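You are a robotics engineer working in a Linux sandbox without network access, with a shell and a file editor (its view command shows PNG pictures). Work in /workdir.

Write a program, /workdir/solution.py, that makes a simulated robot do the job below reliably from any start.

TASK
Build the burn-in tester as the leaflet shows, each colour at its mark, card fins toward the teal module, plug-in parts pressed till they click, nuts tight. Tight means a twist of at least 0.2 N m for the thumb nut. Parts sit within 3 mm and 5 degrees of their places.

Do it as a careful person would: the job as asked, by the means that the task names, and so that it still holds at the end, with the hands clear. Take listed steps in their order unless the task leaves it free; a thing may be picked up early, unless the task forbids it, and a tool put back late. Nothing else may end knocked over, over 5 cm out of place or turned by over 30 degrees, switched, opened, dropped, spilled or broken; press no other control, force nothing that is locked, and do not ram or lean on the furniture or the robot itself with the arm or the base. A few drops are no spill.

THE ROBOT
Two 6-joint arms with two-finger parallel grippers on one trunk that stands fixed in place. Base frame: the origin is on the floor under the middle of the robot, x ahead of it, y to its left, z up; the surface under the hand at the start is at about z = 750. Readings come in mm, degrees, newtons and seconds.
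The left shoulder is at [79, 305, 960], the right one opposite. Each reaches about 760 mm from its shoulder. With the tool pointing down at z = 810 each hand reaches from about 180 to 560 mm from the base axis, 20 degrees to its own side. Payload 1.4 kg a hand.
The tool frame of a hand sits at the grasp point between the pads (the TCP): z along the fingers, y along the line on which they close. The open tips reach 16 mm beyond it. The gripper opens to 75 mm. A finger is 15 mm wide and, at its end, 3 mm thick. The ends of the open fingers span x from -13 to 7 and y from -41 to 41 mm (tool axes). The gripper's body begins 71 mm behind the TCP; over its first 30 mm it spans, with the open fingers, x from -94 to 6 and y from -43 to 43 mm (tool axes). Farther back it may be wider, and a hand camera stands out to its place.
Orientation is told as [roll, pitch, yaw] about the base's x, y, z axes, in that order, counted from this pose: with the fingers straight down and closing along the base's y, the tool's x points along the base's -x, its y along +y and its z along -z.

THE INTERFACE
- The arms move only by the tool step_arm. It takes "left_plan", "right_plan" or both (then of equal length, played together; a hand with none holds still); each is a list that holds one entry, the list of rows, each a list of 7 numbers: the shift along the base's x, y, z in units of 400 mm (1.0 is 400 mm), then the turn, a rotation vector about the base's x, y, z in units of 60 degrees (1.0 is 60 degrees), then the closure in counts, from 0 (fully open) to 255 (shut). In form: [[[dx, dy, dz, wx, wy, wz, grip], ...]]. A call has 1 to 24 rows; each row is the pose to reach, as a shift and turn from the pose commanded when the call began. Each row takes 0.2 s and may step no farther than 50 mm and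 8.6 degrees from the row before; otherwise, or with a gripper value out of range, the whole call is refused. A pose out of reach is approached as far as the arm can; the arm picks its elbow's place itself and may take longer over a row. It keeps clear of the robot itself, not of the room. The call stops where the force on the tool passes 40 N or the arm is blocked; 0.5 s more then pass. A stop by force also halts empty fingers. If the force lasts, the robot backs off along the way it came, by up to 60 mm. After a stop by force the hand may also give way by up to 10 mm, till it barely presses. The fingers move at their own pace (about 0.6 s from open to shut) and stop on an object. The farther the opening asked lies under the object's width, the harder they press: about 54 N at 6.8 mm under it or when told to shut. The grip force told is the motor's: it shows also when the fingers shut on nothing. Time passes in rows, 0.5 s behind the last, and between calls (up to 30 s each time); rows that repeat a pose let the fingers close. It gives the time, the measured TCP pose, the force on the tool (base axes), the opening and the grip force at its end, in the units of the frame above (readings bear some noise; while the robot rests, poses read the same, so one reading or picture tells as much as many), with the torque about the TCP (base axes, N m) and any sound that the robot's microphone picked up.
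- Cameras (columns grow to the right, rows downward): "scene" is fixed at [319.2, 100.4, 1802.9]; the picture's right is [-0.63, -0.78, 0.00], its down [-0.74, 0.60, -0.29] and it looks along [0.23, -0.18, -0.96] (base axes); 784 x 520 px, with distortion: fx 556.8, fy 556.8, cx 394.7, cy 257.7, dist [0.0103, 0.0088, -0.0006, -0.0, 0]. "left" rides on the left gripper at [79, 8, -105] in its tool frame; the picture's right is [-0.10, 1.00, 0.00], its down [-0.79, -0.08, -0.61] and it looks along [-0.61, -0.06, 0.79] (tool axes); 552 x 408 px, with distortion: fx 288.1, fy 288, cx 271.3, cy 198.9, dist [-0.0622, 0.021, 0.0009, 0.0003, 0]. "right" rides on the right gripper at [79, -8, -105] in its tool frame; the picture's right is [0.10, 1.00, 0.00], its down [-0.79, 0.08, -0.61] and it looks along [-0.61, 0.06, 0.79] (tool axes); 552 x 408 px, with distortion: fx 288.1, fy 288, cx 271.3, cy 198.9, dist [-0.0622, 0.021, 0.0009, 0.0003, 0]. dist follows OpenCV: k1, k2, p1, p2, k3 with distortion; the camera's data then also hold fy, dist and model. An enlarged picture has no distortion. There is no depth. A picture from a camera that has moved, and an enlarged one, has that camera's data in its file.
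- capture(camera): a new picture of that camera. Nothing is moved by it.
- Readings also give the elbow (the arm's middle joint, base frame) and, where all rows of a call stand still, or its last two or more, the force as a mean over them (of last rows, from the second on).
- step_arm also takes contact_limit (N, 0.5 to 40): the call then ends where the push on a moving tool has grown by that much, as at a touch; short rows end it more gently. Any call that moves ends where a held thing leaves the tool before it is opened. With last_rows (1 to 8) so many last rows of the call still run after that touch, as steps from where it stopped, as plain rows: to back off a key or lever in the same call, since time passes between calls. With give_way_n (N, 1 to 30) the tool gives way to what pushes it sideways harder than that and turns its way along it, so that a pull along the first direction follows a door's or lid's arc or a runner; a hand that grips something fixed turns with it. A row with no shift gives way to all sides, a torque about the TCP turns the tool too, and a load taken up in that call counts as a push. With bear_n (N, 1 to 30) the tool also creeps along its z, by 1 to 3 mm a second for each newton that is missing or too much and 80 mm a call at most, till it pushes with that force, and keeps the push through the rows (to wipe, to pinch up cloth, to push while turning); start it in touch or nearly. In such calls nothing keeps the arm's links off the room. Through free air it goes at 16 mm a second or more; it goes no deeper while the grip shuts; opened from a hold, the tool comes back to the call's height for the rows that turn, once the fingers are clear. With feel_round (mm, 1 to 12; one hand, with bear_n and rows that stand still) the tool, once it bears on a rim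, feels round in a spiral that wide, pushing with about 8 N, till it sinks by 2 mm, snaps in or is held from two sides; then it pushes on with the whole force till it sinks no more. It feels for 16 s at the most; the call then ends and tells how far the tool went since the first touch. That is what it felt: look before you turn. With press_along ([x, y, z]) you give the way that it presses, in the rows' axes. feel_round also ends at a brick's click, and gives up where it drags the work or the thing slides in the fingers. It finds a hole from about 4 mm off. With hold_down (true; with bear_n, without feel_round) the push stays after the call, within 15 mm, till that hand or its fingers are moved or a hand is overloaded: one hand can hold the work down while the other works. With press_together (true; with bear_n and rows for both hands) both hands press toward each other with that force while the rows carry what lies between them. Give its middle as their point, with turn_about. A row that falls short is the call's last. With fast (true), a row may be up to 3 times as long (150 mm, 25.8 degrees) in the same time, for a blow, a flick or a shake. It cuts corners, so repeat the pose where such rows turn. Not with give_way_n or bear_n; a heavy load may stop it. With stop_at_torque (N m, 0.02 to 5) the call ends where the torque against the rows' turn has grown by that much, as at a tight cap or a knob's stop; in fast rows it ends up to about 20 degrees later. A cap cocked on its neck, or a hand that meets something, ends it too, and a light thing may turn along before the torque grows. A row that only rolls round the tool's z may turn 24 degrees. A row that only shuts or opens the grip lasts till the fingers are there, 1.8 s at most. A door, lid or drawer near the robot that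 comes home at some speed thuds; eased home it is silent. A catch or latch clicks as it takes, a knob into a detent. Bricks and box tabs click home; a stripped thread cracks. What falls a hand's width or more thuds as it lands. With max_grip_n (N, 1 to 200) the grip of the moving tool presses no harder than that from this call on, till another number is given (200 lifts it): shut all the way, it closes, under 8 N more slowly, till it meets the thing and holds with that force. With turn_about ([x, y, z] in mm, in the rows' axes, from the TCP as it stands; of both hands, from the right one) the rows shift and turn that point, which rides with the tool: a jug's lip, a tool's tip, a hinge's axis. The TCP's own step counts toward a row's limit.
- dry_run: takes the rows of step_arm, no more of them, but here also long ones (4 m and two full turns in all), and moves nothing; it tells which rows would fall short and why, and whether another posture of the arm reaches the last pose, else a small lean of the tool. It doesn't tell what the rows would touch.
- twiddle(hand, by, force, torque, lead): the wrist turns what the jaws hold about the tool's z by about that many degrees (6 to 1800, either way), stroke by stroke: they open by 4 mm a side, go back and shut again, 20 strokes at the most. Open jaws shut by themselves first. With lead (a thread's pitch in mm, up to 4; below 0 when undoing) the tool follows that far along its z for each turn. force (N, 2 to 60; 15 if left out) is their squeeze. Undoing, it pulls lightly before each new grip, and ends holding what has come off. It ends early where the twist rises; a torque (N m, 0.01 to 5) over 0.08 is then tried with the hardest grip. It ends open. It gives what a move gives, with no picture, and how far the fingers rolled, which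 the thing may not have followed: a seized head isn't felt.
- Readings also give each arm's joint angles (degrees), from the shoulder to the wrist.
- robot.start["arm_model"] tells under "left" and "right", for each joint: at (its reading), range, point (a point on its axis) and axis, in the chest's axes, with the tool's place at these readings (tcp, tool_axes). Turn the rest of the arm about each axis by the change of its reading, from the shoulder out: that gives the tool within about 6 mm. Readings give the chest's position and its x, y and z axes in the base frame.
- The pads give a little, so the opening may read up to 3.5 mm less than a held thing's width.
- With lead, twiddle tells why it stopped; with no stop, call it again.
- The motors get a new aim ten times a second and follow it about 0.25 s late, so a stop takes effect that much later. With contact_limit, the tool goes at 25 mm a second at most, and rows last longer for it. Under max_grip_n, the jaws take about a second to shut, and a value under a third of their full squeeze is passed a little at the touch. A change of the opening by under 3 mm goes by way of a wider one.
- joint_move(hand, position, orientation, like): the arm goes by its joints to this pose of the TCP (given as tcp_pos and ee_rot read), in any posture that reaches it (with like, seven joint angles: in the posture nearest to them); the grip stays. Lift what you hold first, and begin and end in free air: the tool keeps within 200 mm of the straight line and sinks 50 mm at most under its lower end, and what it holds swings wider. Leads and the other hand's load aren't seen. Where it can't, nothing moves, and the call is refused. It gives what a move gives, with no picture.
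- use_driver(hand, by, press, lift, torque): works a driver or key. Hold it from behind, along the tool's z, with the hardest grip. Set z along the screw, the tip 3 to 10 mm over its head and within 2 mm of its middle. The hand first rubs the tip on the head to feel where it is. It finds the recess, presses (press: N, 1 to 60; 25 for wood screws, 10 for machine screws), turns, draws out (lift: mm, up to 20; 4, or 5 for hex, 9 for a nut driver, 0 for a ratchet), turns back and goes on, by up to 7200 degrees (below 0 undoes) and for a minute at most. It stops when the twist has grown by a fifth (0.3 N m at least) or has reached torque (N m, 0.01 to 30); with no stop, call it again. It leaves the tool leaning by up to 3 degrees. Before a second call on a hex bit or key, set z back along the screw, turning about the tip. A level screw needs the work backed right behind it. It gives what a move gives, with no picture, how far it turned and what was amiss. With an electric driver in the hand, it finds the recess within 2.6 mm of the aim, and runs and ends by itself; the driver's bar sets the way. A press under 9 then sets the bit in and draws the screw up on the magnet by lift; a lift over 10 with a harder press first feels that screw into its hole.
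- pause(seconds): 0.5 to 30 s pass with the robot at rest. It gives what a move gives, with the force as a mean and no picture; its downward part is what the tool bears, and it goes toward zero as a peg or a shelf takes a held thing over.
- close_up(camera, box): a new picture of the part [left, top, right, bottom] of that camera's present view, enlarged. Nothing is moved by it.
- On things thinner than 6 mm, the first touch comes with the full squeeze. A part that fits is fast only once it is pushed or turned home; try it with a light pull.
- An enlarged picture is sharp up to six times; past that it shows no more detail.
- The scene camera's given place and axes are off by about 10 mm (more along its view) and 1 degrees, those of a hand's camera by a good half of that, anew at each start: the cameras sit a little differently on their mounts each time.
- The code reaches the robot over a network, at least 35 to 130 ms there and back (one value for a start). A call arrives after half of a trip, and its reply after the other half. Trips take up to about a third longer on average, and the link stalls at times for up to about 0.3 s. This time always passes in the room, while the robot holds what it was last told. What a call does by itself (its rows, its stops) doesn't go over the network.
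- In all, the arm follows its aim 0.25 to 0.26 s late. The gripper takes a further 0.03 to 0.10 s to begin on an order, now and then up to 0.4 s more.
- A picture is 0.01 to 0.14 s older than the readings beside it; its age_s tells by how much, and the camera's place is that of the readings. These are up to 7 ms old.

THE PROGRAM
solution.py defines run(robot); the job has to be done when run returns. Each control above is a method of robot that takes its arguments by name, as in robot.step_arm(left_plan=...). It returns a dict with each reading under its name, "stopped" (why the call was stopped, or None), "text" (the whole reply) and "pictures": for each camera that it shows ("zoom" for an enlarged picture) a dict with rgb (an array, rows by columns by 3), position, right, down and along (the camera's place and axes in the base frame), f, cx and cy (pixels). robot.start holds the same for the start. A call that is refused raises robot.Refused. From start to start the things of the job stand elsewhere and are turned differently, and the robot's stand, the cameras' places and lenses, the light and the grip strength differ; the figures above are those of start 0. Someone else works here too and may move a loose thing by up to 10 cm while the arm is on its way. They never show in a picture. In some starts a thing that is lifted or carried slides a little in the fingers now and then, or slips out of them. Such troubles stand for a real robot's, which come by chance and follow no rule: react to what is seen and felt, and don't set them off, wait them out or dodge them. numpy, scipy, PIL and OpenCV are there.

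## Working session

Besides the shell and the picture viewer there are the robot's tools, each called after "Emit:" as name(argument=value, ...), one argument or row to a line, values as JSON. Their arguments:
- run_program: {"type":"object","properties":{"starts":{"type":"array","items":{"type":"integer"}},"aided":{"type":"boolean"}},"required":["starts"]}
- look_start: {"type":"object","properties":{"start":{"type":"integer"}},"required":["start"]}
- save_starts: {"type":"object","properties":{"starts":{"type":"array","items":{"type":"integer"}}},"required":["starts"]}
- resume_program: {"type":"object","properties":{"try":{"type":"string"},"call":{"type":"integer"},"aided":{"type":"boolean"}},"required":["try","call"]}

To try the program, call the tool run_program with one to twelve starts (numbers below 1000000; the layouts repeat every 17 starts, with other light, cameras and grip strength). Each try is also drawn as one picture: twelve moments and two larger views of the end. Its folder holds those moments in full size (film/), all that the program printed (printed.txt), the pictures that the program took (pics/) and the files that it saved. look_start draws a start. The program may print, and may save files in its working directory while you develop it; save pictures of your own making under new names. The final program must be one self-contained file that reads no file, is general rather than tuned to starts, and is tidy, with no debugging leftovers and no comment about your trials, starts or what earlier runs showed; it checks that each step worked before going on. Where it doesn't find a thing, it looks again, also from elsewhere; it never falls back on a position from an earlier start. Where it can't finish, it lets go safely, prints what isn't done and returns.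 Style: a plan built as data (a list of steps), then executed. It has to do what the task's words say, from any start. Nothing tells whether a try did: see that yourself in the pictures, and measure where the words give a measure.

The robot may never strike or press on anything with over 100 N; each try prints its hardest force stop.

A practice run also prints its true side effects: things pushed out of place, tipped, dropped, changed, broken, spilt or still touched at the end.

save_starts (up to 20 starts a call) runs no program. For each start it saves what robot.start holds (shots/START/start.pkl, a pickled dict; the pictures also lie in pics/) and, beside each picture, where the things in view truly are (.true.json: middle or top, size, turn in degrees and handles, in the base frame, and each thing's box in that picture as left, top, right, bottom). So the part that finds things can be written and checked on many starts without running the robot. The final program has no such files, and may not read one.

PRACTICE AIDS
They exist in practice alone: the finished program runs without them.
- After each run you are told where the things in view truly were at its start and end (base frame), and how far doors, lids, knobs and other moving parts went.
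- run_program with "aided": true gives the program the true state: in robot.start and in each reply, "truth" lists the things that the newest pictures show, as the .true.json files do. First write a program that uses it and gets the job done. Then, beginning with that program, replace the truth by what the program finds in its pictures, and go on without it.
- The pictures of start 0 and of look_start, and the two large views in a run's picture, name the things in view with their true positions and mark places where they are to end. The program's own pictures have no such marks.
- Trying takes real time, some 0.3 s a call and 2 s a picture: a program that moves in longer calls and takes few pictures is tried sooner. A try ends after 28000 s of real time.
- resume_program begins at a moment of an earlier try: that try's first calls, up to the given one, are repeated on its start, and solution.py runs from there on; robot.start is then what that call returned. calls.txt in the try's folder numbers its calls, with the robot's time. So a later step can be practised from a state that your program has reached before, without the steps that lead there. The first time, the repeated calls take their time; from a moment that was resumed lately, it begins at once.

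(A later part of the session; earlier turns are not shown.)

```bash
cd /workdir; cat src/g_cell.py src/h_parts.py src/i_plan.py
```

```text
# ---------------------------------------------------------------- the two arms, the cameras and the chassis

PARKED = {'left': pose((200, 400, 960), aim(10, 0)), 'right': pose((200, -360, 960), aim(-10, 0))}


class Cell:
    """Keeps the arms' errors and the chassis' place in one Kalman filter, fed by the hand cameras."""

    def __init__(self, robot):
        self.robot = robot
        self.arms = {side: Arm(robot, side) for side in ('left', 'right')}
        self.chassis = Thing('chassis', chassis_shape(), None)
        self.holders, self.parts = make_kit()
        self.things = [self.chassis, *self.holders, *self.parts]
        self.covariance = np.diag(np.r_[ERROR_SPREAD, ERROR_SPREAD, 15, 15, 1.5] ** 2)
        self.scene = View(robot.start['pictures']['scene'])
        self.given_scene = self.scene.pose

    def place_chassis(self, place):
        self.chassis.pose = place
        for part in self.parts:
            if part.seat is not None:
                part.pose = place @ part.seat

    def bodies(self, *left_out):
        return [t.body for t in self.things if t.pose is not None and t not in left_out]

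    def overview(self, points=None, zoom=6.0):
        """A picture from the scene camera, enlarged round the points."""
        view = View(self.robot.capture(camera='scene')['pictures']['scene'] if points is None
                    else enlarge(self.robot, 'scene', self.scene, points, zoom))
        view.pose = self.scene.pose @ inv(self.given_scene) @ view.pose
        return view

    def loosen_chassis(self, shift, turn):
        self.covariance[-3:, -3:] += np.diag(np.square([shift, shift, turn]))

    def sight_chassis(self, arm, view, others):
        """Fits the chassis in a hand picture and updates the filter; the view's pose follows."""
        own = np.arange(24) + 24 * (arm.side == 'right')
        kept = np.ones(len(self.covariance))
        kept[own[SLACK]] = np.exp(-arm.travelled / 120) * (0.8 if arm.travelled > 1 else 1)
        self.covariance *= np.outer(kept, kept)
        self.covariance[own[SLACK], own[SLACK]] += (1 - kept[own[SLACK]] ** 2) * ERROR_SPREAD[SLACK] ** 2
        arm.errors[SLACK] *= kept[own[SLACK]]
        arm.travelled, view.pose = 0.0, arm.pose @ arm.camera

        place = self.chassis.pose
        model = np.zeros((6, len(kept)))
        model[:, own], model[[0, 1, 5], [-3, -2, -1]] = -arm.sensitivity(place[:3, 3]), 1
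        for slid in (0.0, 8.0):
            covariance = self.covariance + np.diag(np.r_[np.zeros(48), slid, slid, slid / 4] ** 2)
            expected = model @ covariance @ model.T
            fit = search_shape([view], self.chassis.shape, place, expected, others, good=0.7, tries=8)
            if fit.share < 0.55 or fit.count < 80:
                log(arm.side, 'chassis FAILED', fit.share, fit.count, between(place, fit.pose))
                continue
            noise = np.linalg.inv(fit.information + 1e-4 * np.eye(6)) + np.diag(np.square([0.15] * 3 + [0.06] * 3))
            surprise = between(place, fit.pose) @ np.linalg.solve(expected + noise, between(place, fit.pose))
            log(arm.side, 'chassis', fit.share, fit.count, between(place, fit.pose), surprise)
            if surprise < (80 if slid else 30):
                break
        else:
            return False
        self.covariance = covariance
        seen = inv(view.pose) @ fit.pose
        start, change = (np.r_[self.arms['left'].errors, self.arms['right'].errors, place[:2, 3], yaw_of(place)],
                         np.zeros(len(kept)))
        for _ in range(3):
            model[:, own] = -arm.sensitivity(self.chassis.pose[:3, 3])
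            gain = self.covariance @ model.T @ np.linalg.inv(model @ self.covariance @ model.T + noise)
            change = gain @ (between(self.chassis.pose, view.pose @ seen) + model @ change)
            state = start + change
            self.arms['left'].errors, self.arms['right'].errors = state[:24], state[24:48]
            self.place_chassis(flat(*state[48:]))
            view.pose = arm.pose @ arm.camera
        self.covariance -= gain @ model @ self.covariance
        self.covariance = (self.covariance + self.covariance.T) / 2
        return True


# ---------------------------------------------------------------- the parts and their seats

TILTS = (0, 6, 12, 18, 24, 30, 35, 40, 44, 48, 51, 54)

# yaw of the closing line from the part's y, height of the gripped point, width there, spare opening,
# cost, how far the tips reach past the point, and by how much the closing line may slope
Grip = namedtuple('Grip', 'yaw height width spare cost depth cants', defaults=(0, 8, (0,)))
GRIPS = {
    'module': [Grip(0, 16, 30, 16), Grip(90, 16, 52, 14, 12)],
    'relay': [Grip(0, 22, 28, 16), Grip(90, 22, 21, 16)],
    'fan': [Grip(0, 50, 60, 13), Grip(90, 50, 15, 16, 15)],
    'card': [Grip(0, 58, 11.7, 12), Grip(90, 62.5, 47.6, 12, 40)],
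    'fuse': [Grip(90, 19.5, 5.1, 12), Grip(0, 19.5, 18.8, 10, 25)],
    'bar': [Grip(90, 6, 22, 16), Grip(90, 9.5, 22, 16, 5), Grip(90, 4.5, 23, 8, 0, 4, (-34, -30, -26, -20, 20, 26, 30, 34))],
    'nut': [Grip(0, 9, 24.5, 14, 0, 6, (0, -10, 10))]}


class Part(Thing):
    """A part to be fitted; entry is how far above its seat it first meets the chassis."""

    def __init__(self, name, kind, shape, entry, holder=None):
        super().__init__(name, shape, None)
        self.kind, self.grips, self.entry, self.holder = kind, GRIPS[kind], entry, holder
        self.paint = PAINTS[shape.paint[0]]
        self.turns, self.tilts = (range(0, 180, 15), (0,)) if kind == 'nut' else ((0,), TILTS)
        self.seat = None


def make_kit():
    """The holders and the parts."""
    rack, tray = Thing('card rack', rack_shape(), None), Thing('fan tray', fan_tray_shape(), None)
    strip, rest = Thing('fuse strip', fuse_strip_shape(), None), Thing('bar rest', bar_rest_shape(), None)
    parts = [Part(paint + ' module', 'module', module_shape(paint), 5.5) for paint in MODULE_PAINTS]
    for _ in range(2):
        parts += [Part('relay', 'relay', relay_shape(), 5.5), Part('fan', 'fan', fan_shape(), 16, tray),
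                  Part('thumb nut', 'nut', nut_shape(), 10.4)]
    parts += [Part(paint + ' card', 'card', card_shape(paint), 25.8, rack) for paint in CARD_PAINTS]
    parts += [Part(paint + ' fuse', 'fuse', fuse_shape(paint), 7.5, strip) for paint in FUSE_PAINTS]
    parts.append(Part('retaining bar', 'bar', bar_shape(), 19.4, rest))
    return [rack, tray, strip, rest], parts


def seats_for(cards, fuses, modules):
    """Kind, colour and pose in the chassis' frame of every seat, in the leaflet's order."""
    seats = [('module', paint, (-45, y, PCB)) for paint, y in zip(modules, (106, -106))]
    seats += [('relay', 'blue', (58, y, PCB)) for y in (106, -106)] + [('fan', 'black', (71, y, PCB)) for y in (-36, 36)]
    seats += [('card', paint, (12, y, PCB + 1.4)) for paint, y in zip(cards, ROW)][::-1]
    seats += [('fuse', paint, (-57.7, y, PCB + 0.4)) for paint, y in zip(fuses, ROW)]
    seats += [('bar', 'steel', (12, 0, POST_TOP))] + [('nut', 'brass', (*post, POST_TOP + 9)) for post in POSTS]
    return [(kind, paint, pose(place)) for kind, paint, place in seats]


# ---------------------------------------------------------------- choosing grasps

STANDOFF = 55.0
STEEP_TILTS = (*TILTS, 58, 62, 66, 70)

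# a pose of a part, how far it is lifted from there, by how much the fingers open there at the most,
# and whether the closing line is levelled for it
Station = namedtuple('Station', 'pose lift spare level', defaults=(25, OPEN, False))


class Grasp:
    """A pose of the tool in the part's frame."""

    def __init__(self, arm, grip, turn, tilt, cant=0.0):
        self.arm, self.tilt, self.cant, self.width = arm, tilt, cant, grip.width
        self.opening = min(OPEN, grip.width + grip.spare)
        self.pose, self.level = (pose(Z * grip.height) @ pose(turn=rot(Z * (grip.yaw + turn)) @ rot(X * slope) @ aim(0, tilt))
                                 @ pose(Z * (grip.depth - TIP)) for slope in (cant, 0))
        self.cost = grip.cost + 0.5 * abs(tilt - 12) + abs(cant)

    def like(self, other):
        return self.arm is other.arm and norm(rotvec(self.pose @ inv(other.pose))) < 10


def grasps_of(part, arms, exact=True):
    """The grasps that are good for fitting the part or, if not exact, at least for moving it."""
    return [Grasp(arm, grip, turn + flip, tilt, cant) for arm in arms for grip in part.grips for turn in part.turns
            for flip in (0, 180) for tilt in (part.tilts if exact else STEEP_TILTS)
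            for cant in grip.cants if not (exact and cant)]


def reach_cost(arm, tool, lift):
    """How hard it is for the arm to get to the tool's pose and away from it; infinite if it can't."""
    room = arm.room(tool)
    if min(room, arm.room(shifted(tool, Z * lift)), arm.room(tool @ pose(-Z * STANDOFF))) < 7:
        return np.inf
    return max(0.0, 35 - room) ** 2 / 25


def crowding_cost(arm, tool, opening, bodies, least=0.3):
    """How near the gripper comes to other things there and on its way there; infinite if it hits them."""
    points = gripper_points(opening, arm.camera)
    tips = points[:, 2] > -12
    near = clearance(apply(tool, points[tips]), bodies)
    far = min(clearance(apply(tool, points[~tips]), bodies) if near > least else 0,
              clearance(apply(tool @ pose(-Z * STANDOFF), points), bodies) if near > least else 0)
    return np.inf if near <= least or far < 2 else 3 * max(0.0, 2.5 - near) + 2 * max(0.0, 10 - far)


def rank(grasps, stations, bodies):
    """Cost and grasp, cheapest first, of those that work at every station."""
    queue = [(grasp.cost, k, 0) for k, grasp in enumerate(grasps)]
    heapq.heapify(queue)
    while queue:
        cost, k, checks = heapq.heappop(queue)
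        grasp, station = grasps[k], stations[checks % len(stations)]
        tool = station.pose @ (grasp.level if station.level else grasp.pose)
        if checks == 2 * len(stations):
            yield cost, grasp
            continue
        if checks < len(stations):
            cost += reach_cost(grasp.arm, tool, station.lift)
        else:
            cost += crowding_cost(grasp.arm, tool, min(grasp.opening, grasp.width + station.spare), bodies)
        if cost < np.inf:
            heapq.heappush(queue, (cost, k, checks + 1))


def best_grasp(grasps, stations, bodies):
    return next(rank(grasps, stations, bodies), (np.inf, None))


def workable(grasps, station, bodies, count):
    """The cheapest few grasps, unlike each other, that work at the station."""
    found = []
    for _, grasp in rank(grasps, [station], bodies):
        if not any(map(grasp.like, found)):
            found.append(grasp)
        if len(found) == count:
            break
    return found


def free_spots(part, bodies, near):
    """Places on the front of the bench with room round them for the part, the nearest first."""
    spots = np.mgrid[320:561:30, -430:351:30].reshape(2, -1).T
    low, high = part.shape.low[:2] - 28, part.shape.high[:2] + 28
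    footprint = np.mgrid[low[0]:high[0]:6j, low[1]:high[1]:12j, 10:11].reshape(3, -1).T
    for spot in sorted(spots, key=lambda spot: norm(spot - near)):
        places = [flat(*spot, yaw) for yaw in range(0, 360, 15)]
        yield [place for place in places if apply(place, footprint)[:, 0].min() > 270
               and clearance(apply(place, footprint), bodies) > 8]


def plan_staging(part, arms, goal, bodies):
    """A grasp that takes the part and a place to set it down from which another grasp takes it to the goal."""
    origin = Station(part.pose)
    firsts = workable(grasps_of(part, arms, False), origin, bodies, 4)
    seconds = workable(grasps_of(part, arms), goal, bodies, 8)
    if firsts and seconds:
        bases = [grasps[0].arm.chain.base for grasps in (firsts, seconds)]
        for places in free_spots(part, bodies, np.mean(bases, axis=0) * (0, 1) + (380, 0)):
            options = []
            for place in places:
                cost, first = best_grasp(firsts, [origin, Station(shifted(place, Z * 3), level=True)], bodies)
                if first:
                    options.append((cost + best_grasp(seconds, [Station(place), goal], bodies)[0], first, place))
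            cost, first, place = min(options, key=lambda option: option[0], default=(np.inf, None, None))
            if cost < np.inf:
                return first, place
    return None, None
```

```bash
cd /workdir; cat src/j_survey.py src/k_skills.py
```

```text
# ---------------------------------------------------------------- finding things on the table

BENCH = np.array([(200, -600), (850, 440)])
LOOKS = {'pcb': 'pcb', 'black': 'dark', 'card': 'dark', 'teal': 'teal', 'grey': 'grey', 'steel': 'grey',
         'blue': 'blue', 'brass': 'brass', 'purple': 'purple', 'red': 'red'}


def colour_maps(view):
    """For each way that a thing can look, how much each pixel of the view looks that way."""
    hue, saturation, value = np.moveaxis(cv2.cvtColor(view.smooth / 255, cv2.COLOR_RGB2HSV), 2, 0)

    def ramp(values, zero, one):
        return np.clip((values - zero) / (one - zero), 0, 1)

    def near(wanted, width):
        return ramp(np.abs(wrap(hue - wanted)), 1.5 * width, width)

    wooden = (near(42, 18) > 0.5) & (saturation > 0.1) & (value > 0.35)
    tint, light = (np.median(channel[wooden]) if wooden.any() else 1.0 for channel in (saturation, value))
    vivid, bright = ramp(saturation, 0.28, 0.45) * ramp(value, 0.1, 0.2), value / light
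    maps = {'pcb': near(140, 22) * vivid, 'teal': near(180, 13) * vivid, 'blue': near(225, 14) * ramp(saturation, 0.4, 0.55),
            'purple': near(276, 24) * ramp(saturation, 0.15, 0.35) * ramp(bright, 0.3, 0.45),
            'red': near(355, 12) * ramp(saturation, 0.2, 0.35) * ramp(bright, 0.4, 0.6),
            'dark': ramp(bright, 0.6, 0.45) * ramp(saturation * bright, 0.22, 0.14),
            'grey': np.maximum(near(215, 50), ramp(saturation, 0.12, 0.06)) * ramp(saturation, 0.38, 0.28) * ramp(bright, 0.35, 0.5),
            'brass': near(42, 12) * ramp(saturation, tint + 0.1, tint + 0.2) * ramp(bright, 1.0, 0.85)}
    maps['wood'] = near(42, 18) * ramp(saturation, 0.04, 0.1) * ramp(bright, 0.45, 0.65) * (1 - maps['brass'])
    return {name: m.astype(np.float32) for name, m in maps.items()}


def paint_over(view, bodies, corner, size):
    """Which paint (1 + its index) covers each pixel of a window of the view."""
    canvas, solids = np.zeros(size[::-1], np.uint8), []
    ring = np.array([(np.cos(a), np.sin(a), z) for a in np.arange(12) * np.pi / 6 for z in (-1, 1)])
    for shape, place in bodies:
        for lo, hi, axis, paint in zip(shape.lo, shape.hi, shape.axis, shape.paint):
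            points = apply(place, (lo + hi) / 2 + (ring if axis == 2 else CUBE) * (hi - lo) / 2)
            solids.append((points[:, 2].max(), paint, points))
    for _, paint, points in sorted(solids, key=lambda solid: solid[0]):
        outline = cv2.convexHull(np.rint(8 * (view.project(points) - corner)).astype(np.int32))
        cv2.fillConvexPoly(canvas, outline, int(paint) + 1, shift=3)
    return canvas


def match_colours(view, maps, bodies, place, slack):
    """Slides the bodies (given in the frame of place) by up to slack mm to where the colours suit them best."""
    placed = [(shape, place @ offset) for shape, offset in bodies]
    pixels = view.project(np.concatenate([apply(p, shape.corners) for shape, p in placed]))
    scale = view.f / norm(place[:3, 3] - view.pose[:3, 3])
    rim, slack = int(6 * scale) + 1, int(slack * scale) + 1
    corner = pixels.min(0).astype(int) - rim
    size = np.minimum(pixels.max(0).astype(int) + rim + 1 - corner, 2 * view.size)
    canvas = paint_over(view, placed, corner, size)
    halo = cv2.dilate(canvas, np.ones((2 * rim - 1,) * 2, np.uint8)) > 0
    halo &= canvas == 0
    weights = {'wood': 0.4 * halo / max(halo.sum(), 1)}
    for index in np.unique(canvas[canvas > 0]):
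        look = LOOKS.get(PAINTS[index - 1])
        if look:
            weights[look] = weights.get(look, 0) + (canvas == index)
    total = sum(np.sqrt(w.sum()) for look, w in weights.items() if look != 'wood') + 1e-6
    score = 0
    for look, weight in weights.items():
        if look != 'wood':
            weight = np.sqrt(weight.sum()) / total * (weight / weight.sum() - 0.5 * halo / max(halo.sum(), 1))
        window = cv2.warpAffine(maps[look], np.c_[np.eye(2), slack - corner], tuple(map(int, size + 2 * slack)))
        score = score + cv2.matchTemplate(window, weight.astype(np.float32), cv2.TM_CCORR)
    _, best, _, spot = cv2.minMaxLoc(score)
    middle = apply(placed[0][1], placed[0][0].middle)
    return best / 1.4, shifted(place, view.on_plane(view.project(middle) + spot - slack, middle[2])[0] - middle)


def seeds(view, image, width, height, count):
    """Places where an area of that width shows most in the image."""
    scale = view.f / norm(view.pose[:3, 3] - (550, -100, TABLE))
    image, found = cv2.GaussianBlur(image, (0, 0), max(0.8, width * scale / 3)), []
    for _ in range(count):
        _, peak, _, spot = cv2.minMaxLoc(image)
        if peak > 0.04:
            cv2.circle(image, spot, int(max(width, 25) * scale), 0, -1)
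            found.append(view.on_plane(np.array(spot, float), TABLE + height)[0, :2])
    return found


def bench_maps(view):
    """The colour maps of a whole view, blank beyond the part of the bench where the kit can be."""
    maps = colour_maps(view)
    wood = cv2.morphologyEx((maps['wood'] > 0.6).astype(np.uint8), cv2.MORPH_OPEN, np.ones((7, 7), np.uint8))
    table, area = np.zeros((2, *wood.shape), np.uint8)
    outlines = [c for c in cv2.findContours(wood, cv2.RETR_EXTERNAL, cv2.CHAIN_APPROX_SIMPLE)[0] if cv2.contourArea(c) > 1500]
    if outlines:
        cv2.fillConvexPoly(table, cv2.convexHull(np.concatenate(outlines)), 1)
    corners = view.project([(x, y, TABLE) for x in BENCH[:, 0] for y in BENCH[:, 1]])
    cv2.fillConvexPoly(area, cv2.convexHull(corners.astype(np.int32)), 1)
    return {look: image * (table & area) for look, image in maps.items()}


def erase(view, maps, bodies):
    """Takes things that are accounted for out of the maps."""
    covered = cv2.dilate(paint_over(view, bodies, (0, 0), view.size), np.ones((3, 3), np.uint8)) > 0
    for look, image in maps.items():
        image[covered] = 0.7 * (look == 'wood')


class Group:
    """Things that are looked for together: a loose part, or a holder with what stands in it."""

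    def __init__(self, lead, members, look, width, height, slack):
        self.lead, self.members = lead, members
        self.look, self.width, self.height, self.slack = look, width, height, slack

    def bodies(self):
        return [(self.lead.shape, np.eye(4))] + [(part.shape, offset) for part, offset in self.members]

    def place(self, place):
        self.lead.pose = place
        for part, offset in self.members:
            part.pose = place @ offset

    def candidates(self, view, maps, count=5):
        """The best colour match at each of the likely spots, the best first."""
        yaws = (0,) if self.look == 'brass' else range(-84, 90, 12)
        return sorted((max((match_colours(view, maps, self.bodies(), flat(*spot, yaw), self.slack) for yaw in yaws), key=itemgetter(0))
                       for spot in seeds(view, maps[self.look], self.width, self.height, count)), key=itemgetter(0), reverse=True)


# ---------------------------------------------------------------- picking and placing

RESTING = (4, 4, 1.2, 0.4, 0.4, 3)


def upright(place, height):
    """The pose without its lean, kept in place at that height."""
    level = rot(Z * yaw_of(place))
    return pose(apply(place, Z * height) - Z * height, level)


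def inspect(cell, arm, part):
    """Measures a resting part with the hand camera; its holder and neighbours there follow."""
    lean = 2.0 if part.kind in ('card', 'fuse') else 0.0
    for margin, doubt in ((16, 1), (45, 3)):
        view = arm.look(part.corners(margin))
        covariance = scatter(np.multiply(RESTING, (doubt, doubt, 1, 1, 1, doubt))) + scatter((0, 0, 0, lean, lean / 2, 0), part.pose)
        fit = search_shape([view], part.shape, part.pose, covariance, cell.bodies(part))
        log('inspect', part.name, arm.side, fit.share, fit.count, between(part.pose, fit.pose))
        keep('inspect ' + part.name, view, arm, bodies=[(part.shape, fit.pose)], guess=part.pose, others=cell.bodies(part))
        if fit.share > 0.5:
            place = upright(fit.pose, part.grips[0].height)
            for thing in cell.things:
                if part.holder and part.holder in (thing, thing.holder) and thing is not part:
                    thing.pose = place @ inv(part.pose) @ thing.pose
            part.pose = place
            return
    raise Trouble(f'the {part.name} is not where it was')


def pick(cell, part, grasp):
    """Looks at the part, takes it and lifts it clear."""
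    arm = grasp.arm
    arm.opening = grasp.opening
    arm.travel(part.pose @ grasp.pose @ pose(-Z * STANDOFF))
    inspect(cell, arm, part)
    goal = part.pose @ grasp.pose
    for back in (30, 20):
        arm.move(goal @ pose(-Z * (back + 10)), goal @ pose(-Z * back), stride=12)
    log(' near', between(goal @ pose(-Z * 20), arm.pose))
    arm.move(goal, stride=7)
    log(' at', between(goal, arm.pose))
    if norm(between(goal, arm.pose)[:3]) > 1.5:
        arm.settle(goal, 8 * goal[:3, 2], 1.5, 2)
    arm.grip(0)
    log(' gripped', between(goal, arm.pose), arm.gap)
    if not -3.5 < arm.gap - grasp.width < 1.5:
        raise Trouble(f'the fingers missed the {part.name}')
    nominal = inv(grasp.pose)
    slide = (apply(inv(arm.pose) @ part.pose @ grasp.pose, PAD) - PAD) * (1, 0, 1)
    arm.held, arm.in_hand = part, shifted(nominal, slide)
    part.pose, part.holder = None, None
    arm.move(shifted(arm.pose, Z * 28), stride=7, free=False)


def view_held(cell, arm, seat, zoom=2.2):
    """One picture that shows how the part lies in the hand and where its seat is."""
    part = arm.held
    guess = arm.pose @ arm.in_hand
    view = arm.look(np.r_[apply(guess, part.shape.corners), apply(cell.chassis.pose @ seat, CUBE * (45, 45, 5))], zoom)
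    guess, pads = arm.pose @ arm.in_hand, arm.pose @ pose(PAD)
    fit = search_shape([view], part.shape, guess, scatter((1.0, 0.3, 1.0, 0.4, 0.4, 0.4), guess, pads), cell.bodies())
    log(' in hand', fit.share, fit.count, between(arm.in_hand, inv(arm.pose) @ fit.pose))
    if fit.share > 0.8:
        arm.in_hand = inv(arm.pose) @ fit.pose
    found = cell.sight_chassis(arm, view, cell.bodies(cell.chassis) + [(part.shape, arm.pose @ arm.in_hand)])
    keep('held ' + part.name, view, arm, bodies=[(part.shape, arm.pose @ arm.in_hand), cell.chassis.body], guess=guess, others=cell.bodies(cell.chassis))
    return found


def offset_from(cell, arm, seat):
    """The twist from its seat to the part in the hand, in the chassis' axes."""
    return between(seat, inv(cell.chassis.pose) @ arm.pose @ arm.in_hand)


def over_seat(cell, arm, seat, height):
    return shifted(cell.chassis.pose @ seat @ inv(arm.in_hand), Z * height)


def carry_over(cell, arm, seat):
    """Brings the part in the hand over its seat, with a look from afar first."""
    over = arm.raised(over_seat(cell, arm, seat, arm.held.entry))
    arm.travel(arm.raised(shifted(over, -80 * over[:3, 2] * (1, 1, 0))))
    if not view_held(cell, arm, seat, 1.2):
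        raise Trouble('the chassis is not where it was')
    arm.move(arm.raised(over_seat(cell, arm, seat, arm.held.entry)), over_seat(cell, arm, seat, arm.held.entry + 25), stride=25)


def line_up(cell, arm, seat):
    """Brings the part in the hand to a little above its seat and measures it there."""
    entry = arm.held.entry
    arm.move(over_seat(cell, arm, seat, entry + 16), over_seat(cell, arm, seat, entry + 11), stride=10)
    log(' low', offset_from(cell, arm, seat))
    view_held(cell, arm, seat)


def likeliest(arm, missed):
    """Where a seat most likely is, given the offsets at which the part caught on its rim."""
    grid = np.mgrid[-4.8:4.9:0.4, -4.8:4.9:0.4, 0:1].reshape(3, -1).T
    depth = (arm.pose @ arm.camera)[:3, 2] * (1, 1, 0)
    chance = np.exp(-((grid ** 2).sum(1) - 0.55 * (grid @ depth / norm(depth)) ** 2) / 2.4)
    for miss in missed:
        chance *= 1 - 0.92 * np.exp(-(((grid - miss) ** 2).sum(1) / 1.1) ** 2)
    return grid[chance.argmax()]


def lower(cell, arm, seat, aside):
    """Lowers the part into its guides; false if it catches on their rim."""
    entry = arm.held.entry
    if entry > 10:
        arm.move(shifted(over_seat(cell, arm, seat, entry - 5), aside), stride=3, free=False, force=-3 * Z)
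        log(' in', offset_from(cell, arm, seat), arm.force)
        if offset_from(cell, arm, seat)[2] > entry - 4.5:
            return False
    arm.move(shifted(over_seat(cell, arm, seat, 0), aside), stride=3, free=False)
    log(' down', offset_from(cell, arm, seat), arm.force, arm.clicks)
    return True


def press_home(cell, arm, seat):
    """Presses the part harder and harder; true once it clicks."""
    clicks, start = arm.clicks, arm.pose
    for force in (9, 15, 21):
        pressed = arm.push(-Z * force, start)
        log(' press', offset_from(cell, arm, seat), arm.force, arm.clicks - clicks)
        if not pressed or arm.clicks > clicks:
            break
    arm.relax()
    cell.loosen_chassis(1.0, 0.3)
    log(' unloaded', offset_from(cell, arm, seat), arm.force)


def plug_in(cell, arm, seat):
    carry_over(cell, arm, seat)
    entry, clicks, missed, hops = arm.held.entry, arm.clicks, [], 0
    while len(missed) < 16:
        if hops % 4 == 0:
            line_up(cell, arm, seat)
        wanted = likeliest(arm, missed)
        arm.settle(shifted(over_seat(cell, arm, seat, entry + 3), wanted), -Z * 6, 0.7, 3 if not missed else 2)
        aside = (arm.pose @ arm.in_hand - cell.chassis.pose @ seat)[:3, 3] * (1, 1, 0)
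        log(' settled', wanted, offset_from(cell, arm, seat))
        hops += 1
        if lower(cell, arm, seat, aside):
            hops = 0
            if arm.clicks == clicks:
                press_home(cell, arm, seat)
            if arm.clicks > clicks:
                return len(missed)
        missed.append(aside)
        arm.move(shifted(over_seat(cell, arm, seat, entry + 8), aside), stride=6, free=False)
    raise Trouble(f'the {arm.held.name} did not click in')


def let_go(arm, width, spare=7):
    part, place = arm.held, arm.pose @ arm.in_hand
    arm.grip(min(OPEN, width + spare))
    arm.held, part.pose = None, place
    log(' opened', between(place, arm.pose @ arm.in_hand))
    arm.move(arm.pose @ pose(-Z * 20), arm.pose @ pose(-Z * STANDOFF), stride=14)


def check_seated(cell, arm, part, seat):
    """How the part sits, measured from where the hand is."""
    part.pose = cell.chassis.pose @ seat
    view = arm.look(part.corners(30), 2.2)
    cell.sight_chassis(arm, view, cell.bodies(cell.chassis))
    part.pose = cell.chassis.pose @ seat
    fit = search_shape([view], part.shape, part.pose, scatter((0.5, 0.5, 2, 2, 2, 1)), cell.bodies(part))
    log(' SEATED', part.name, fit.share, between(part.pose, fit.pose))
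    keep('seated ' + part.name, view, arm, bodies=[(part.shape, fit.pose), cell.chassis.body], guess=part.pose, others=cell.bodies(cell.chassis, part))


def set_down(cell, grasp, place):
    """Puts the part in the hand on the table."""
    arm, part, goal = grasp.arm, grasp.arm.held, place @ grasp.level
    arm.travel(shifted(goal, Z * 25))
    arm.move(shifted(goal, Z * 8), shifted(goal, Z * 1), stride=5, free=False, force=-2 * Z)
    log(' set down', between(goal, arm.pose), arm.force, arm.gap)
    arm.relax()
    let_go(arm, grasp.width, grasp.opening - grasp.width)
    part.pose = upright(part.pose, part.grips[0].height)
    part.pose[2, 3] = TABLE
```

```bash
cd /workdir; cat dev/x0.py dev/h.py dev/sv1.py dev/lib.py dev/devlog.py dev/show.py dev/top.py; sed -n 1,60p dev/feas.py; ls shots; ls runs
```

```text
from h import *
from fitboard import coarse
def reachable(a,p,yaw,tilt=0,room=15):
    while tilt<60 and a.room(pose(p,aim(yaw,tilt)))<room: tilt+=2
    return pose(p,aim(yaw,tilt))
def begin(robot,sides=('right','left')):
    c=Cell(Proxy(robot));A=c.arms
    both(c,{s:A[s].sweep(A[s].pose,PARKED[s]) for s in A})
    v=c.overview();g=coarse(v);from_truth(c,c.robot.truth);v=c.overview(apply(g,c.chassis.shape.corners))
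    f=fit_shape([v],c.chassis.shape,coarse(v),scatter((10,10,20,2,2,3)),search=12,reaches=(8,6,4,3,2))
    c.chassis.pose=flat(*f.pose[:2,3],yaw_of(f.pose));B=c.chassis.pose
    for s in sides:
        a=A[s];k=1 if s=='left' else -1
        for i,(d,yaw,tilt) in enumerate((((-190,k*110,140),-k*35,5),((-130,k*20,130),k*10,25),((-70,k*130,150),-k*60,25))):
            a.travel(reachable(a,apply(B,d),yaw,tilt))
            if i==0: a.find_fingers()
            c.sight_chassis(a,a.look(),[])
        a.travel(PARKED[s])
    c.scene.pose=c.chassis.pose@inv(f.pose)@c.scene.pose
    log('chassis',between(flat(0,0),c.chassis.pose))
    return c
def pull(c,goal):
    A=c.arms;B=c.chassis.pose;G={}
    for s,(x,y) in zip(('left','right'),POSTS):
        a=A[s];G[s]=reachable(a,apply(B,(x,y,68)),-10*np.sign(y),30,12);log(s,'tilt',180-lean_of(G[s]));a.opening=40
        a.travel(G[s]@pose((0,0,-45)));c.sight_chassis(a,a.look(),[])
    B0=B;B=c.chassis.pose
    for s in G: G[s]=B@inv(B0)@G[s]
    both(c,{s:[G[s]] for s in G},stride=15);both(c,{s:[G[s]] for s in G})
    for s in G: log('at post',between(A[s].pose,G[s]));A[s].opening=0
    both(c,{s:[A[s].pose] for s in G});log('gaps',A['left'].gap,A['right'].gap)
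    tw=between(B,goal);n=int(norm(tw[:3])/12)+1
    ok=both(c,{s:[nudged(B,tw*(k+1)/n)@inv(B)@G[s] for k in range(n)] for s in G},free=False)
    for s in G: log('pulled',ok,between(A[s].pose,goal@inv(B)@G[s]),A[s].force);A[s].opening=40
    both(c,{s:[A[s].pose] for s in G})
    both(c,{s:[A[s].pose@pose((0,0,-50))] for s in G})
    c.chassis.pose=goal;c.loosen_chassis(8,2)
    for s in G: c.sight_chassis(A[s],A[s].look(),[])
    log('chassis',between(goal,c.chassis.pose))
    for s in G: A[s].travel(PARKED[s])
SEATS=seats_for(CARD_PAINTS,FUSE_PAINTS,MODULE_PAINTS)
def both(c,paths,**k): return move_together({c.arms[s]:p for s,p in paths.items()},**k)
def choose(c,kind,paint,seat):
    A=list(c.arms.values());goal=c.chassis.pose@seat
    R=[(p,*best_grasp(grasps_of(p,A),[Station(p.pose),Station(goal,p.entry+25,7)],c.bodies(p))) for p in c.parts if p.kind==kind and p.paint==paint and p.seat is None]
    return min(R,key=lambda r:r[1])[::2]
def do(c,k):
    kind,paint,seat=SEATS[k];p,g=choose(c,kind,paint,seat)
    if g is None: log('NO GRASP',k,kind);return
    a=g.arm;log('== ',k,p.name,a.side,g.width,g.tilt)
    for o in c.arms.values():
        if o is not a and norm(between(o.pose,PARKED[o.side])[:3])>30: o.travel(PARKED[o.side])
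    pick(c,p,g);ok=plug_in(c,a,seat);let_go(a,g.width);p.seat=seat;check_seated(c,a,p,seat)
    for q in c.parts:
        if q.seat is not None: q.pose=c.chassis.pose@q.seat
    T=[t for t in c.robot.truth if norm(np.array(t['centre'])-apply(p.pose,p.shape.middle))<22]
    log(' RESULT',ok,[(t['name'],t['centre'],t['yaw'],t['tilt']) for t in T])
def say(a): return ' | '.join(l for l in a.text.split('\n') if not re.match(r'(left_|right_|chest|time|truth|left joints|right joints|stops so far)',l) and 'centre' not in l)[:300]
def probe(c,a,seat,asides,depth=5):
    e=a.held.entry
    for d in asides:
        d=np.r_[d,0];a.move(over_seat(c,a,seat,e+10),stride=10);a.settle(shifted(over_seat(c,a,seat,e+3),d),-Z*6,1.,2);o=offset_from(c,a,seat)
        a.move(shifted(over_seat(c,a,seat,e-4),d),stride=3,free=False);o1=offset_from(c,a,seat);a.push(-Z*4,shifted(over_seat(c,a,seat,e-4),d));o2=offset_from(c,a,seat)
        log('probe',d[:2],o[:3],o1[:3],o2[:3],a.force,a.clicks)
        if a.clicks>probe.c0: return
        a.relax();a.move(shifted(a.pose,Z*(e+12-offset_from(c,a,seat)[2])),stride=6,free=False)
def feel(c,a,seat,d,**kw):
    e=a.held.entry;d=np.r_[d,0];a.move(over_seat(c,a,seat,e+10),stride=10);view_held(c,a,seat);a.settle(shifted(over_seat(c,a,seat,e+3),d),-Z*6,1.,2);log('feel from',offset_from(c,a,seat))
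    a.move(shifted(over_seat(c,a,seat,e-2),d),stride=3,free=False)
    play({a:[a.command]*3},press_along=[0,0,-1],**kw);log('felt',offset_from(c,a,seat),a.force,say(a))
    play({a:[shifted(a.command,-Z*4*k) for k in(1,2,3)]},contact_limit=1);log('reset',offset_from(c,a,seat),a.force,say(a))
from lib import *
import lib,os,re
class Proxy:
    """counts calls, writes every call to trace.txt"""
    def __init__(s,robot,n=0): s.r=robot;s.n=n;s.start=robot.start;s.Refused=robot.Refused;s.f=open('trace.txt','w');s.last=robot.start;s.truth=robot.start.get('truth')
    def __getattr__(s,name):
        if name.startswith('__'): raise AttributeError(name)
        def call(**kw):
            s.n+=1
            o={k:(v if not k.endswith('_plan') else '%d rows to %s'%(len(v[0]),np.round(np.array(v[0][-1])*(400,400,400,60,60,60,1),1).tolist())) for k,v in kw.items()}
            try: r=getattr(s.r,name)(**kw)
            except Exception as e: s.f.write('%d %s %s REFUSED %s\n'%(s.n,name,o,e));s.f.flush();raise
            t=' | '.join(l for l in r.get('text','').split('\n') if not re.match(r'(left_|right_|chest|time|truth|left joints|right joints|stops so far)',l) and 'centre' not in l)
            h='left' if 'left_plan' in kw or kw.get('hand')=='left' else 'right'
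            if h+'_tcp_pos' in r and name not in('capture','close_up'): t='t%.1f %s %s F%s T%s g%s/%s '%(r['time'],r[h+'_tcp_pos'],r[h+'_ee_rot'],r[h+'_contact_force'],r[h+'_torque'],r[h+'_finger_gap'],r[h+'_finger_force'])+t;s.last=r
            else: t=''
            if r.get('truth'): s.truth=r['truth']
            s.f.write('%d %s %s -> %s\n'%(s.n,name,o,t[:700]));s.f.flush();return r
        return call
    def __reduce__(s): return (int,(s.n,))
def checkpoint(c,name):
    pickle.dump(c,open('ck_%s.pkl'%name,'wb'));log('CHECKPOINT',name,c.robot.n)
def restore(robot,run,name):
    c=pickle.load(open('/workdir/runs/%s/ck_%s.pkl'%(run,name),'rb'));c.robot=Proxy(robot,c.robot)
    for a in c.arms.values(): a.robot=c.robot
    for p,q in zip(c.parts,make_kit()[1]):
        for k in('grips','entry','turns','tilts','shape'): setattr(p,k,getattr(q,k))
    return c
def from_truth(c,truth):
    H,P=c.holders,c.parts
    name={'retaining bar':'retaining bar','fan cartridge':'fan','plug-in relay':'relay','power module':'grey module','network module':'teal module'}
    for t in truth:
        n=name.get(t['name']) or t['name'].split()[0]+' '+t['name'].split()[-1]
        q=[p for p in P if p.name==n and p.pose is None]
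        if q: q[0].pose=flat(*t['centre'][:2],t['yaw']+90,t['foot_top_z'][0])
    K=lambda k:[p for p in P if p.kind==k and p.pose is not None]
    def mid(ps): return flat(*np.mean([p.pose[:2,3] for p in ps],0),yaw_of(ps[0].pose))
    H[0].pose=mid(K('card'));H[1].pose=mid(K('fan'));H[3].pose=mid(K('bar'));H[2].pose=mid([p for p in K('fuse') if p.paint=='purple'])@pose((0,18,0))
    fs=[p for p in P if p.kind=='fuse']
    for k,col in enumerate(('orange','purple','orange','orange','purple')):
        p=[f for f in fs if f.paint==col][0];fs.remove(p);p.pose=H[2].pose@pose((0,72-36*k,4))
from feas import *
def groups(c):
    K=lambda k:[p for p in c.parts if p.kind==k];rack,tray,strip,rest=c.holders
    cs=[p for n in('green','orange','red','white','yellow') for p in K('card') if p.paint==n];fs=K('fuse');fs=[fs[i] for i in(1,0,2,4,3)]
    G=[Group(c.chassis,[],'pcb',150,14,60),Group(rack,[(p,pose((0,64-32*k,4))) for k,p in enumerate(cs)],'red',14,68,20),
       Group(strip,[(p,pose((0,72-36*k,4))) for k,p in enumerate(fs)],'purple',8,20,80),
       Group(rest,[(K('bar')[0],pose((0,0,12)))],'grey',22,20,80),Group(tray,[(p,pose((0,y,4))) for p,y in zip(K('fan'),(48,-48))],'dark',45,30,70)]
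    return G+[Group(p,[],LOOKS[p.paint],24,p.shape.high[2]-5,14) for k in('module','relay','nut') for p in K(k)]
if __name__=='__main__':
  for s in range(17):
    c=world(s);v=c.scene;v.pose=LAY[s]['camera'];t=time.time();maps=bench_maps(v);out=[];true={t:t.pose for t in c.things}
    for g in groups(c):
        C=g.candidates(v,maps);sc,p=C[0] if C else (0,None)
        if p is None: out.append('%s:none'%g.lead.name[:4]);continue
        e=min((between(true[t],p) for t in c.things if t.name==g.lead.name),key=lambda e:norm(e[:2]))
        out.append('%.2f/%d/%d'%(sc,norm(e[:2]),wrap(e[5],180)));g.place(p);erase(v,maps,[(S,p@o) for S,o in g.bodies()])
    print(s,' '.join('%-11s'%o for o in out),'%.1fs'%(time.time()-t))
import os,glob,sys,pickle,time
for _f in sorted(glob.glob('/workdir/src/*.py')): exec(compile(open(_f).read(),_f,'exec'))
exec(open('/workdir/dev/devlog.py').read())
np.set_printoptions(precision=2,suppress=True,linewidth=200)
from mont import mont
def load(s,run='006'): return pickle.load(open(f'/workdir/runs/{run}_start{s}/log.pkl','rb'))['log']
def draw(view,bodies,scale=1,gamma=.7,im=None,flip=False,crop=None):
    im=cv2.resize((255*(view.rgb/255.)**gamma).astype(np.uint8)[...,::-1],None,fx=scale,fy=scale,interpolation=cv2.INTER_CUBIC)
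    for k,(s,p) in enumerate(bodies):
        e=Edges(view,s,p,[b for j,b in enumerate(bodies) if j!=k],limit=9000)
        if not e.count: continue
        px,n=e.locate(p)
        for q,nn,pa in zip(px,n,e.painted):
            t=nn[::-1]*(1,-1);c=(q+.5)*scale-.5
            cv2.line(im,tuple(((c-t*1.2)*16).astype(int)),tuple(((c+t*1.2)*16).astype(int)),(0,0,255) if pa else (255,255,0),1,cv2.LINE_AA,4)
    if crop is not None: im=im[int(crop[1]*scale):int(crop[3]*scale),int(crop[0]*scale):int(crop[2]*scale)]
    return cv2.rotate(im,cv2.ROTATE_180) if flip else im
def tune(make,par,data,free=None,iters=3,fixed=(),spread=(20,20,20,4,4,4),reach=3,pw=.3):
    """data: list of [view,pose,others]; bundle-adjusts shape parameters"""
    par=dict(par);names=[k for k in (free or par) if k not in fixed]
    for it in range(iters):
        S=make(par);alts=[]
        for k in names:
            q=dict(par);q[k]+=1e-3;alts.append(make(q))
        H=np.eye(len(names)+1)*pw;g=np.zeros(len(names)+1);rs=[]
        for d in data:
            v,p=d[0],d[1];oth=d[2] if len(d)>2 else ()
            sp=d[3] if len(d)>3 else spread
            f=fit_shape([v],S,p,sp,oth,reaches=(3,2,2));p=d[1]=f.pose
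            e=Edges(v,S,p,oth,limit=9000)
            if e.count<8: continue
            e.learn_colours(p);px,n,off,w=e.measure(p,reach);Jp=e.slopes(p,n)
            eye=apply(inv(p),v.pose[:3,3]);base=S.outline(eye)[0];cols=[]
            for a in alts:
                o=a.outline(eye)[0]
                cols.append((((o-base)[e.index]@p[:3,:3].T)*Jp[:,:3]).sum(1)/1e-3 if len(o)==len(base) else np.zeros(e.count))
            Jq=np.array(cols+[np.sign(e.step.sum(1))*0]).T
            w=w/(1+(off/1.)**2);rs.append(np.sqrt((w*off**2).sum()/w.sum()))
            A=Jp.T@(Jp*w[:,None])+np.diag(1/np.maximum(sp,1e-3)**2);B=Jq.T@(Jp*w[:,None])
            H+=Jq.T@(Jq*w[:,None])-B@np.linalg.solve(A,B.T);g+=Jq.T@(w*off)-B@np.linalg.solve(A,Jp.T@(w*off))
        x=np.linalg.solve(H,g)
        for k,dx in zip(names,x): par[k]+=float(np.clip(dx*1.3,-.8,.8))
    print('rms',np.round(rs,2));print({k:round(v,2) for k,v in par.items()})
    return par
def tool_of(r,h): return pose(r[h+'_tcp_pos'],Rotation.from_euler('xyz',r[h+'_ee_rot'],degrees=True).as_matrix()@DOWN)
KEPT=[]
def keep(tag,view,arm=None,**kw):
    os.makedirs('kept',exist_ok=True)
    KEPT.append(dict(tag=tag,rgb=view.rgb,f=view.f,centre=view.centre,pose=view.pose.copy(),blind=view.blind,tool=arm and arm.pose,side=arm and arm.side,gap=arm and arm.gap,**kw));pickle.dump(KEPT[-1],open('kept/%03d.pkl'%(len(KEPT)-1),'wb'));KEPT[-1]=None;return view
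def dump(**kw): pickle.dump(dict(log=KEPT,**kw),open('log.pkl','wb'))
def unkeep(d):
    p=d['pose'];v=View(dict(rgb=d['rgb'],f=d['f'],cx=d['centre'][0],cy=d['centre'][1],position=p[:3,3],right=p[:3,0],down=p[:3,1],along=p[:3,2]));v.blind=d['blind'];v.d=d;v.tag=d['tag'];return v
def views_of(run,pre=''): return [unkeep(d) for d in (pickle.load(open(f,'rb')) for f in sorted(glob.glob(f'/workdir/runs/{run}/kept/*.pkl'))) if d['tag'].startswith(pre)]
def pic(v,g=.7): return (255*(v.rgb/255.)**g).astype(np.uint8)[::-1,::-1,::-1]
def quiet(): _LOG[0]=open('log.txt','w')
def truth_things(r):
    out=[]
    for t in r['truth']:
        n=t['name'];c=t['centre'];p=flat(c[0],c[1],t['yaw']+90,t['foot_top_z'][0]);w=n.split()[0]
        s={'retaining':bar_shape,'fan':fan_shape,'plug-in':relay_shape,'network':lambda:module_shape('teal'),'power':lambda:module_shape('grey')}.get(w)
        s=s() if s else card_shape(w) if 'card' in n else fuse_shape(w) if 'fuse' in n else None
        if s: out.append(Thing(n,s,p))
    return out
def tune2(make,par,data,fixed=(),reaches=(10,8,6,5,4,3,3,2),pw=.15,cap=1.5):
    """data: [view,pose,others,spread,anchor]; priors stay anchored"""
    par=dict(par);names=[k for k in par if k not in fixed]
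    for reach in reaches:
        S=make(par);alts=[make({**par,k:par[k]+1e-3}) for k in names]
        H=np.eye(len(names))*pw;g=np.zeros(len(names));rs=[];back=[]
        for d in data:
            v,p,oth,sp,anchor=d;e=Edges(v,S,p,oth,limit=9000)
            if e.count<8: continue
            if reach<5: e.learn_colours(p)
            px,n,off,w=e.measure(p,reach);Jp=e.slopes(p,n)
            eye=apply(inv(p),v.pose[:3,3]);base=S.outline(eye)[0];cols=[]
            for a in alts:
                o=a.outline(eye)[0]
                cols.append((((o-base)[e.index]@p[:3,:3].T)*Jp[:,:3]).sum(1)/1e-3 if len(o)==len(base) else np.zeros(e.count))
            Jq=np.array(cols).T;w=w/(1+(off/(reach/2.5))**2);rs.append(np.sqrt((w*off**2).sum()/w.sum()));w=w/(1+w.sum()/100)
            P=np.diag(1/np.maximum(sp,1e-3)**2);A=Jp.T@(Jp*w[:,None])+P;B=Jq.T@(Jp*w[:,None]);b=Jp.T@(w*off)-P@between(anchor,p)
            H+=Jq.T@(Jq*w[:,None])-B@np.linalg.solve(A,B.T);g+=Jq.T@(w*off)-B@np.linalg.solve(A,b);back.append((d,A,B,b))
        x=np.clip(np.linalg.solve(H,g),-cap,cap)
        for k,dx in zip(names,x): par[k]+=float(dx)
        for d,A,B,b in back: d[1]=nudged(d[1],np.linalg.solve(A,b-B.T@x))
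    print('rms',np.round(rs,2));print({k:round(v,2) for k,v in par.items()})
    return par
import time as _time
_T0=_time.time()
def _fmt(a):
    if isinstance(a,np.ndarray): return '['+' '.join('%.1f'%v for v in a.ravel())+']'
    if isinstance(a,(float,np.floating)): return '%.2f'%a
    return str(a)
_LOG=[None]
def log(*a):
    s='%4.0f '%(_time.time()-_T0)+' '.join(map(_fmt,a))
    if _LOG[0] is None: print(s)
    else: _LOG[0].write(s+'\n');_LOG[0].flush()
from h import *
run=sys.argv[1];pre=sys.argv[2] if len(sys.argv)>2 else '';sel=eval('np.s_['+sys.argv[3]+']') if len(sys.argv)>3 else np.s_[:]
V=[v for v in views_of(run) if re.search(pre,v.tag)][sel];ims=[]
for v in V:
    im=draw(v,v.d.get('bodies',[]),flip=True);cv2.putText(im,v.tag,(3,14),0,.5,(0,255,255),1);ims.append(im)
mont(ims,cols=min(3,len(ims)) if len(ims)!=4 else 2,w=520 if len(ims)>4 or len(ims)==3 else 700)
from feas import *
def ortho(v,x=(150,900),y=(-700,500),s=.55,z=TABLE):
    g=np.mgrid[x[1]:x[0]:-1/s,y[1]:y[0]:-1/s];P=np.dstack([g[0],g[1],g[0]*0+z]);px=v.project(P).astype(np.float32)
    return cv2.remap(v.rgb,px[...,0],px[...,1],cv2.INTER_CUBIC)[...,::-1].copy()
if __name__=='__main__':
    ims=[]
    for s in map(int,sys.argv[1:]):
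        c=world(s);v=c.scene;v.pose=LAY[s]['camera'];im=ortho(v,s=.43)
        for x in range(200,900,100): cv2.putText(im,str(x),(0,int((900-x)*.43)),0,.35,(0,0,255),1);cv2.line(im,(0,int((900-x)*.43)),(12,int((900-x)*.43)),(0,0,255))
        for y in range(-600,500,200): cv2.putText(im,'|'+str(y),(int((500-y)*.43),10),0,.35,(0,0,255),1)
        cv2.putText(im,str(s),(470,310),0,.7,(0,255,255),2);ims.append(im)
    mont(ims,cols=3)
    a=c.arms['right'];print(a.chain.wrist_in_tool,a.chain.range,a.chain.base)
from lib import *
LAY=pickle.load(open('/workdir/dev/layouts.pkl','rb'))
def world(s):
    st=pickle.load(open(f'/workdir/shots/{s}/start.pkl','rb'))
    class R: start=st
    c=Cell(R);H,P=c.holders,c.parts;L=LAY[s];c.chassis.pose=L['chassis']
    name={'retaining bar':'retaining bar','fan cartridge':'fan','plug-in relay':'relay','power module':'grey module','network module':'teal module'}
    for t in L['things']:
        n=name.get(t['name']) or t['name'].split()[0]+' '+t['name'].split()[-1]
        q=[p for p in P if p.name==n and p.pose is None]
        if q: q[0].pose=flat(*t['centre'][:2],t['yaw']+90,t['foot_top_z'][0])
    for p,n in zip([p for p in P if p.kind=='nut'],L['nuts']): p.pose=flat(*n)
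    K=lambda k:[p for p in P if p.kind==k and p.pose is not None]
    def mid(ps): return flat(*np.mean([p.pose[:2,3] for p in ps],0),yaw_of(ps[0].pose))
    H[0].pose=mid(K('card'));H[1].pose=mid(K('fan'));H[3].pose=mid(K('bar'));H[2].pose=mid([p for p in K('fuse') if p.paint=='purple'])@pose((0,18,0))
    fs=[p for p in P if p.kind=='fuse']
    for k,col in enumerate(('orange','purple','orange','orange','purple')):
        p=[f for f in fs if f.paint==col][0];fs.remove(p);p.pose=H[2].pose@pose((0,72-36*k,4))
    return c
if __name__=='__main__':
  for s in range(17):
    c=world(s);c.chassis.pose=flat(410,-40);out=[];A=list(c.arms.values());t=time.time()
    for kind,paint,seat in seats_for(CARD_PAINTS,FUSE_PAINTS,MODULE_PAINTS):
        p=[p for p in c.parts if p.kind==kind and p.paint==paint and p.seat is None][0];goal=c.chassis.pose@seat;B=c.bodies(p)
        g,cost=best_grasp(grasps_of(p,A),[(p.pose,25,None),(goal,p.entry+25,5)],B)
        f=lambda g:'%s%d/%d%s'%(g.arm.side[0],g.width,g.tilt,'c%d'%g.cant if g.cant else '')
        if g: out.append(kind[:2]+':'+f(g))
        else:
            g1,_=best_grasp(grasps_of(p,A,cants=(0,) if kind not in('bar','nut') else (0,-10,10,-20,20,-30,30)),[(p.pose,25,None)],B);g2,_=best_grasp(grasps_of(p,A),[(goal,p.entry+25,5)],B)
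            out.append(kind[:2].upper()+'[%s>%s]'%(f(g1) if g1 else '??',f(g2) if g2 else '??'))
        p.seat=seat;p.pose=goal
    print(s,' '.join(out[:7]+out[11:12]+out[15:]+[o for o in out[7:11]+out[12:15] if '[' in o]),'%.0fs'%(time.time()-t))
0
1
10
11
12
13
14
15
16
2
3
4
5
6
7
8
9
002_start0
003_start0
004_start2
005_start0
006_start0
006_start11
006_start3
006_start8
007_start0
007_start11
007_start8
008_start0
009_start0
010_start0
010_start3
011_start0
012_start0
013_start0
014_start0
015_start0
016_start0
017_start0
018_start0
019_start0
020_start0
```

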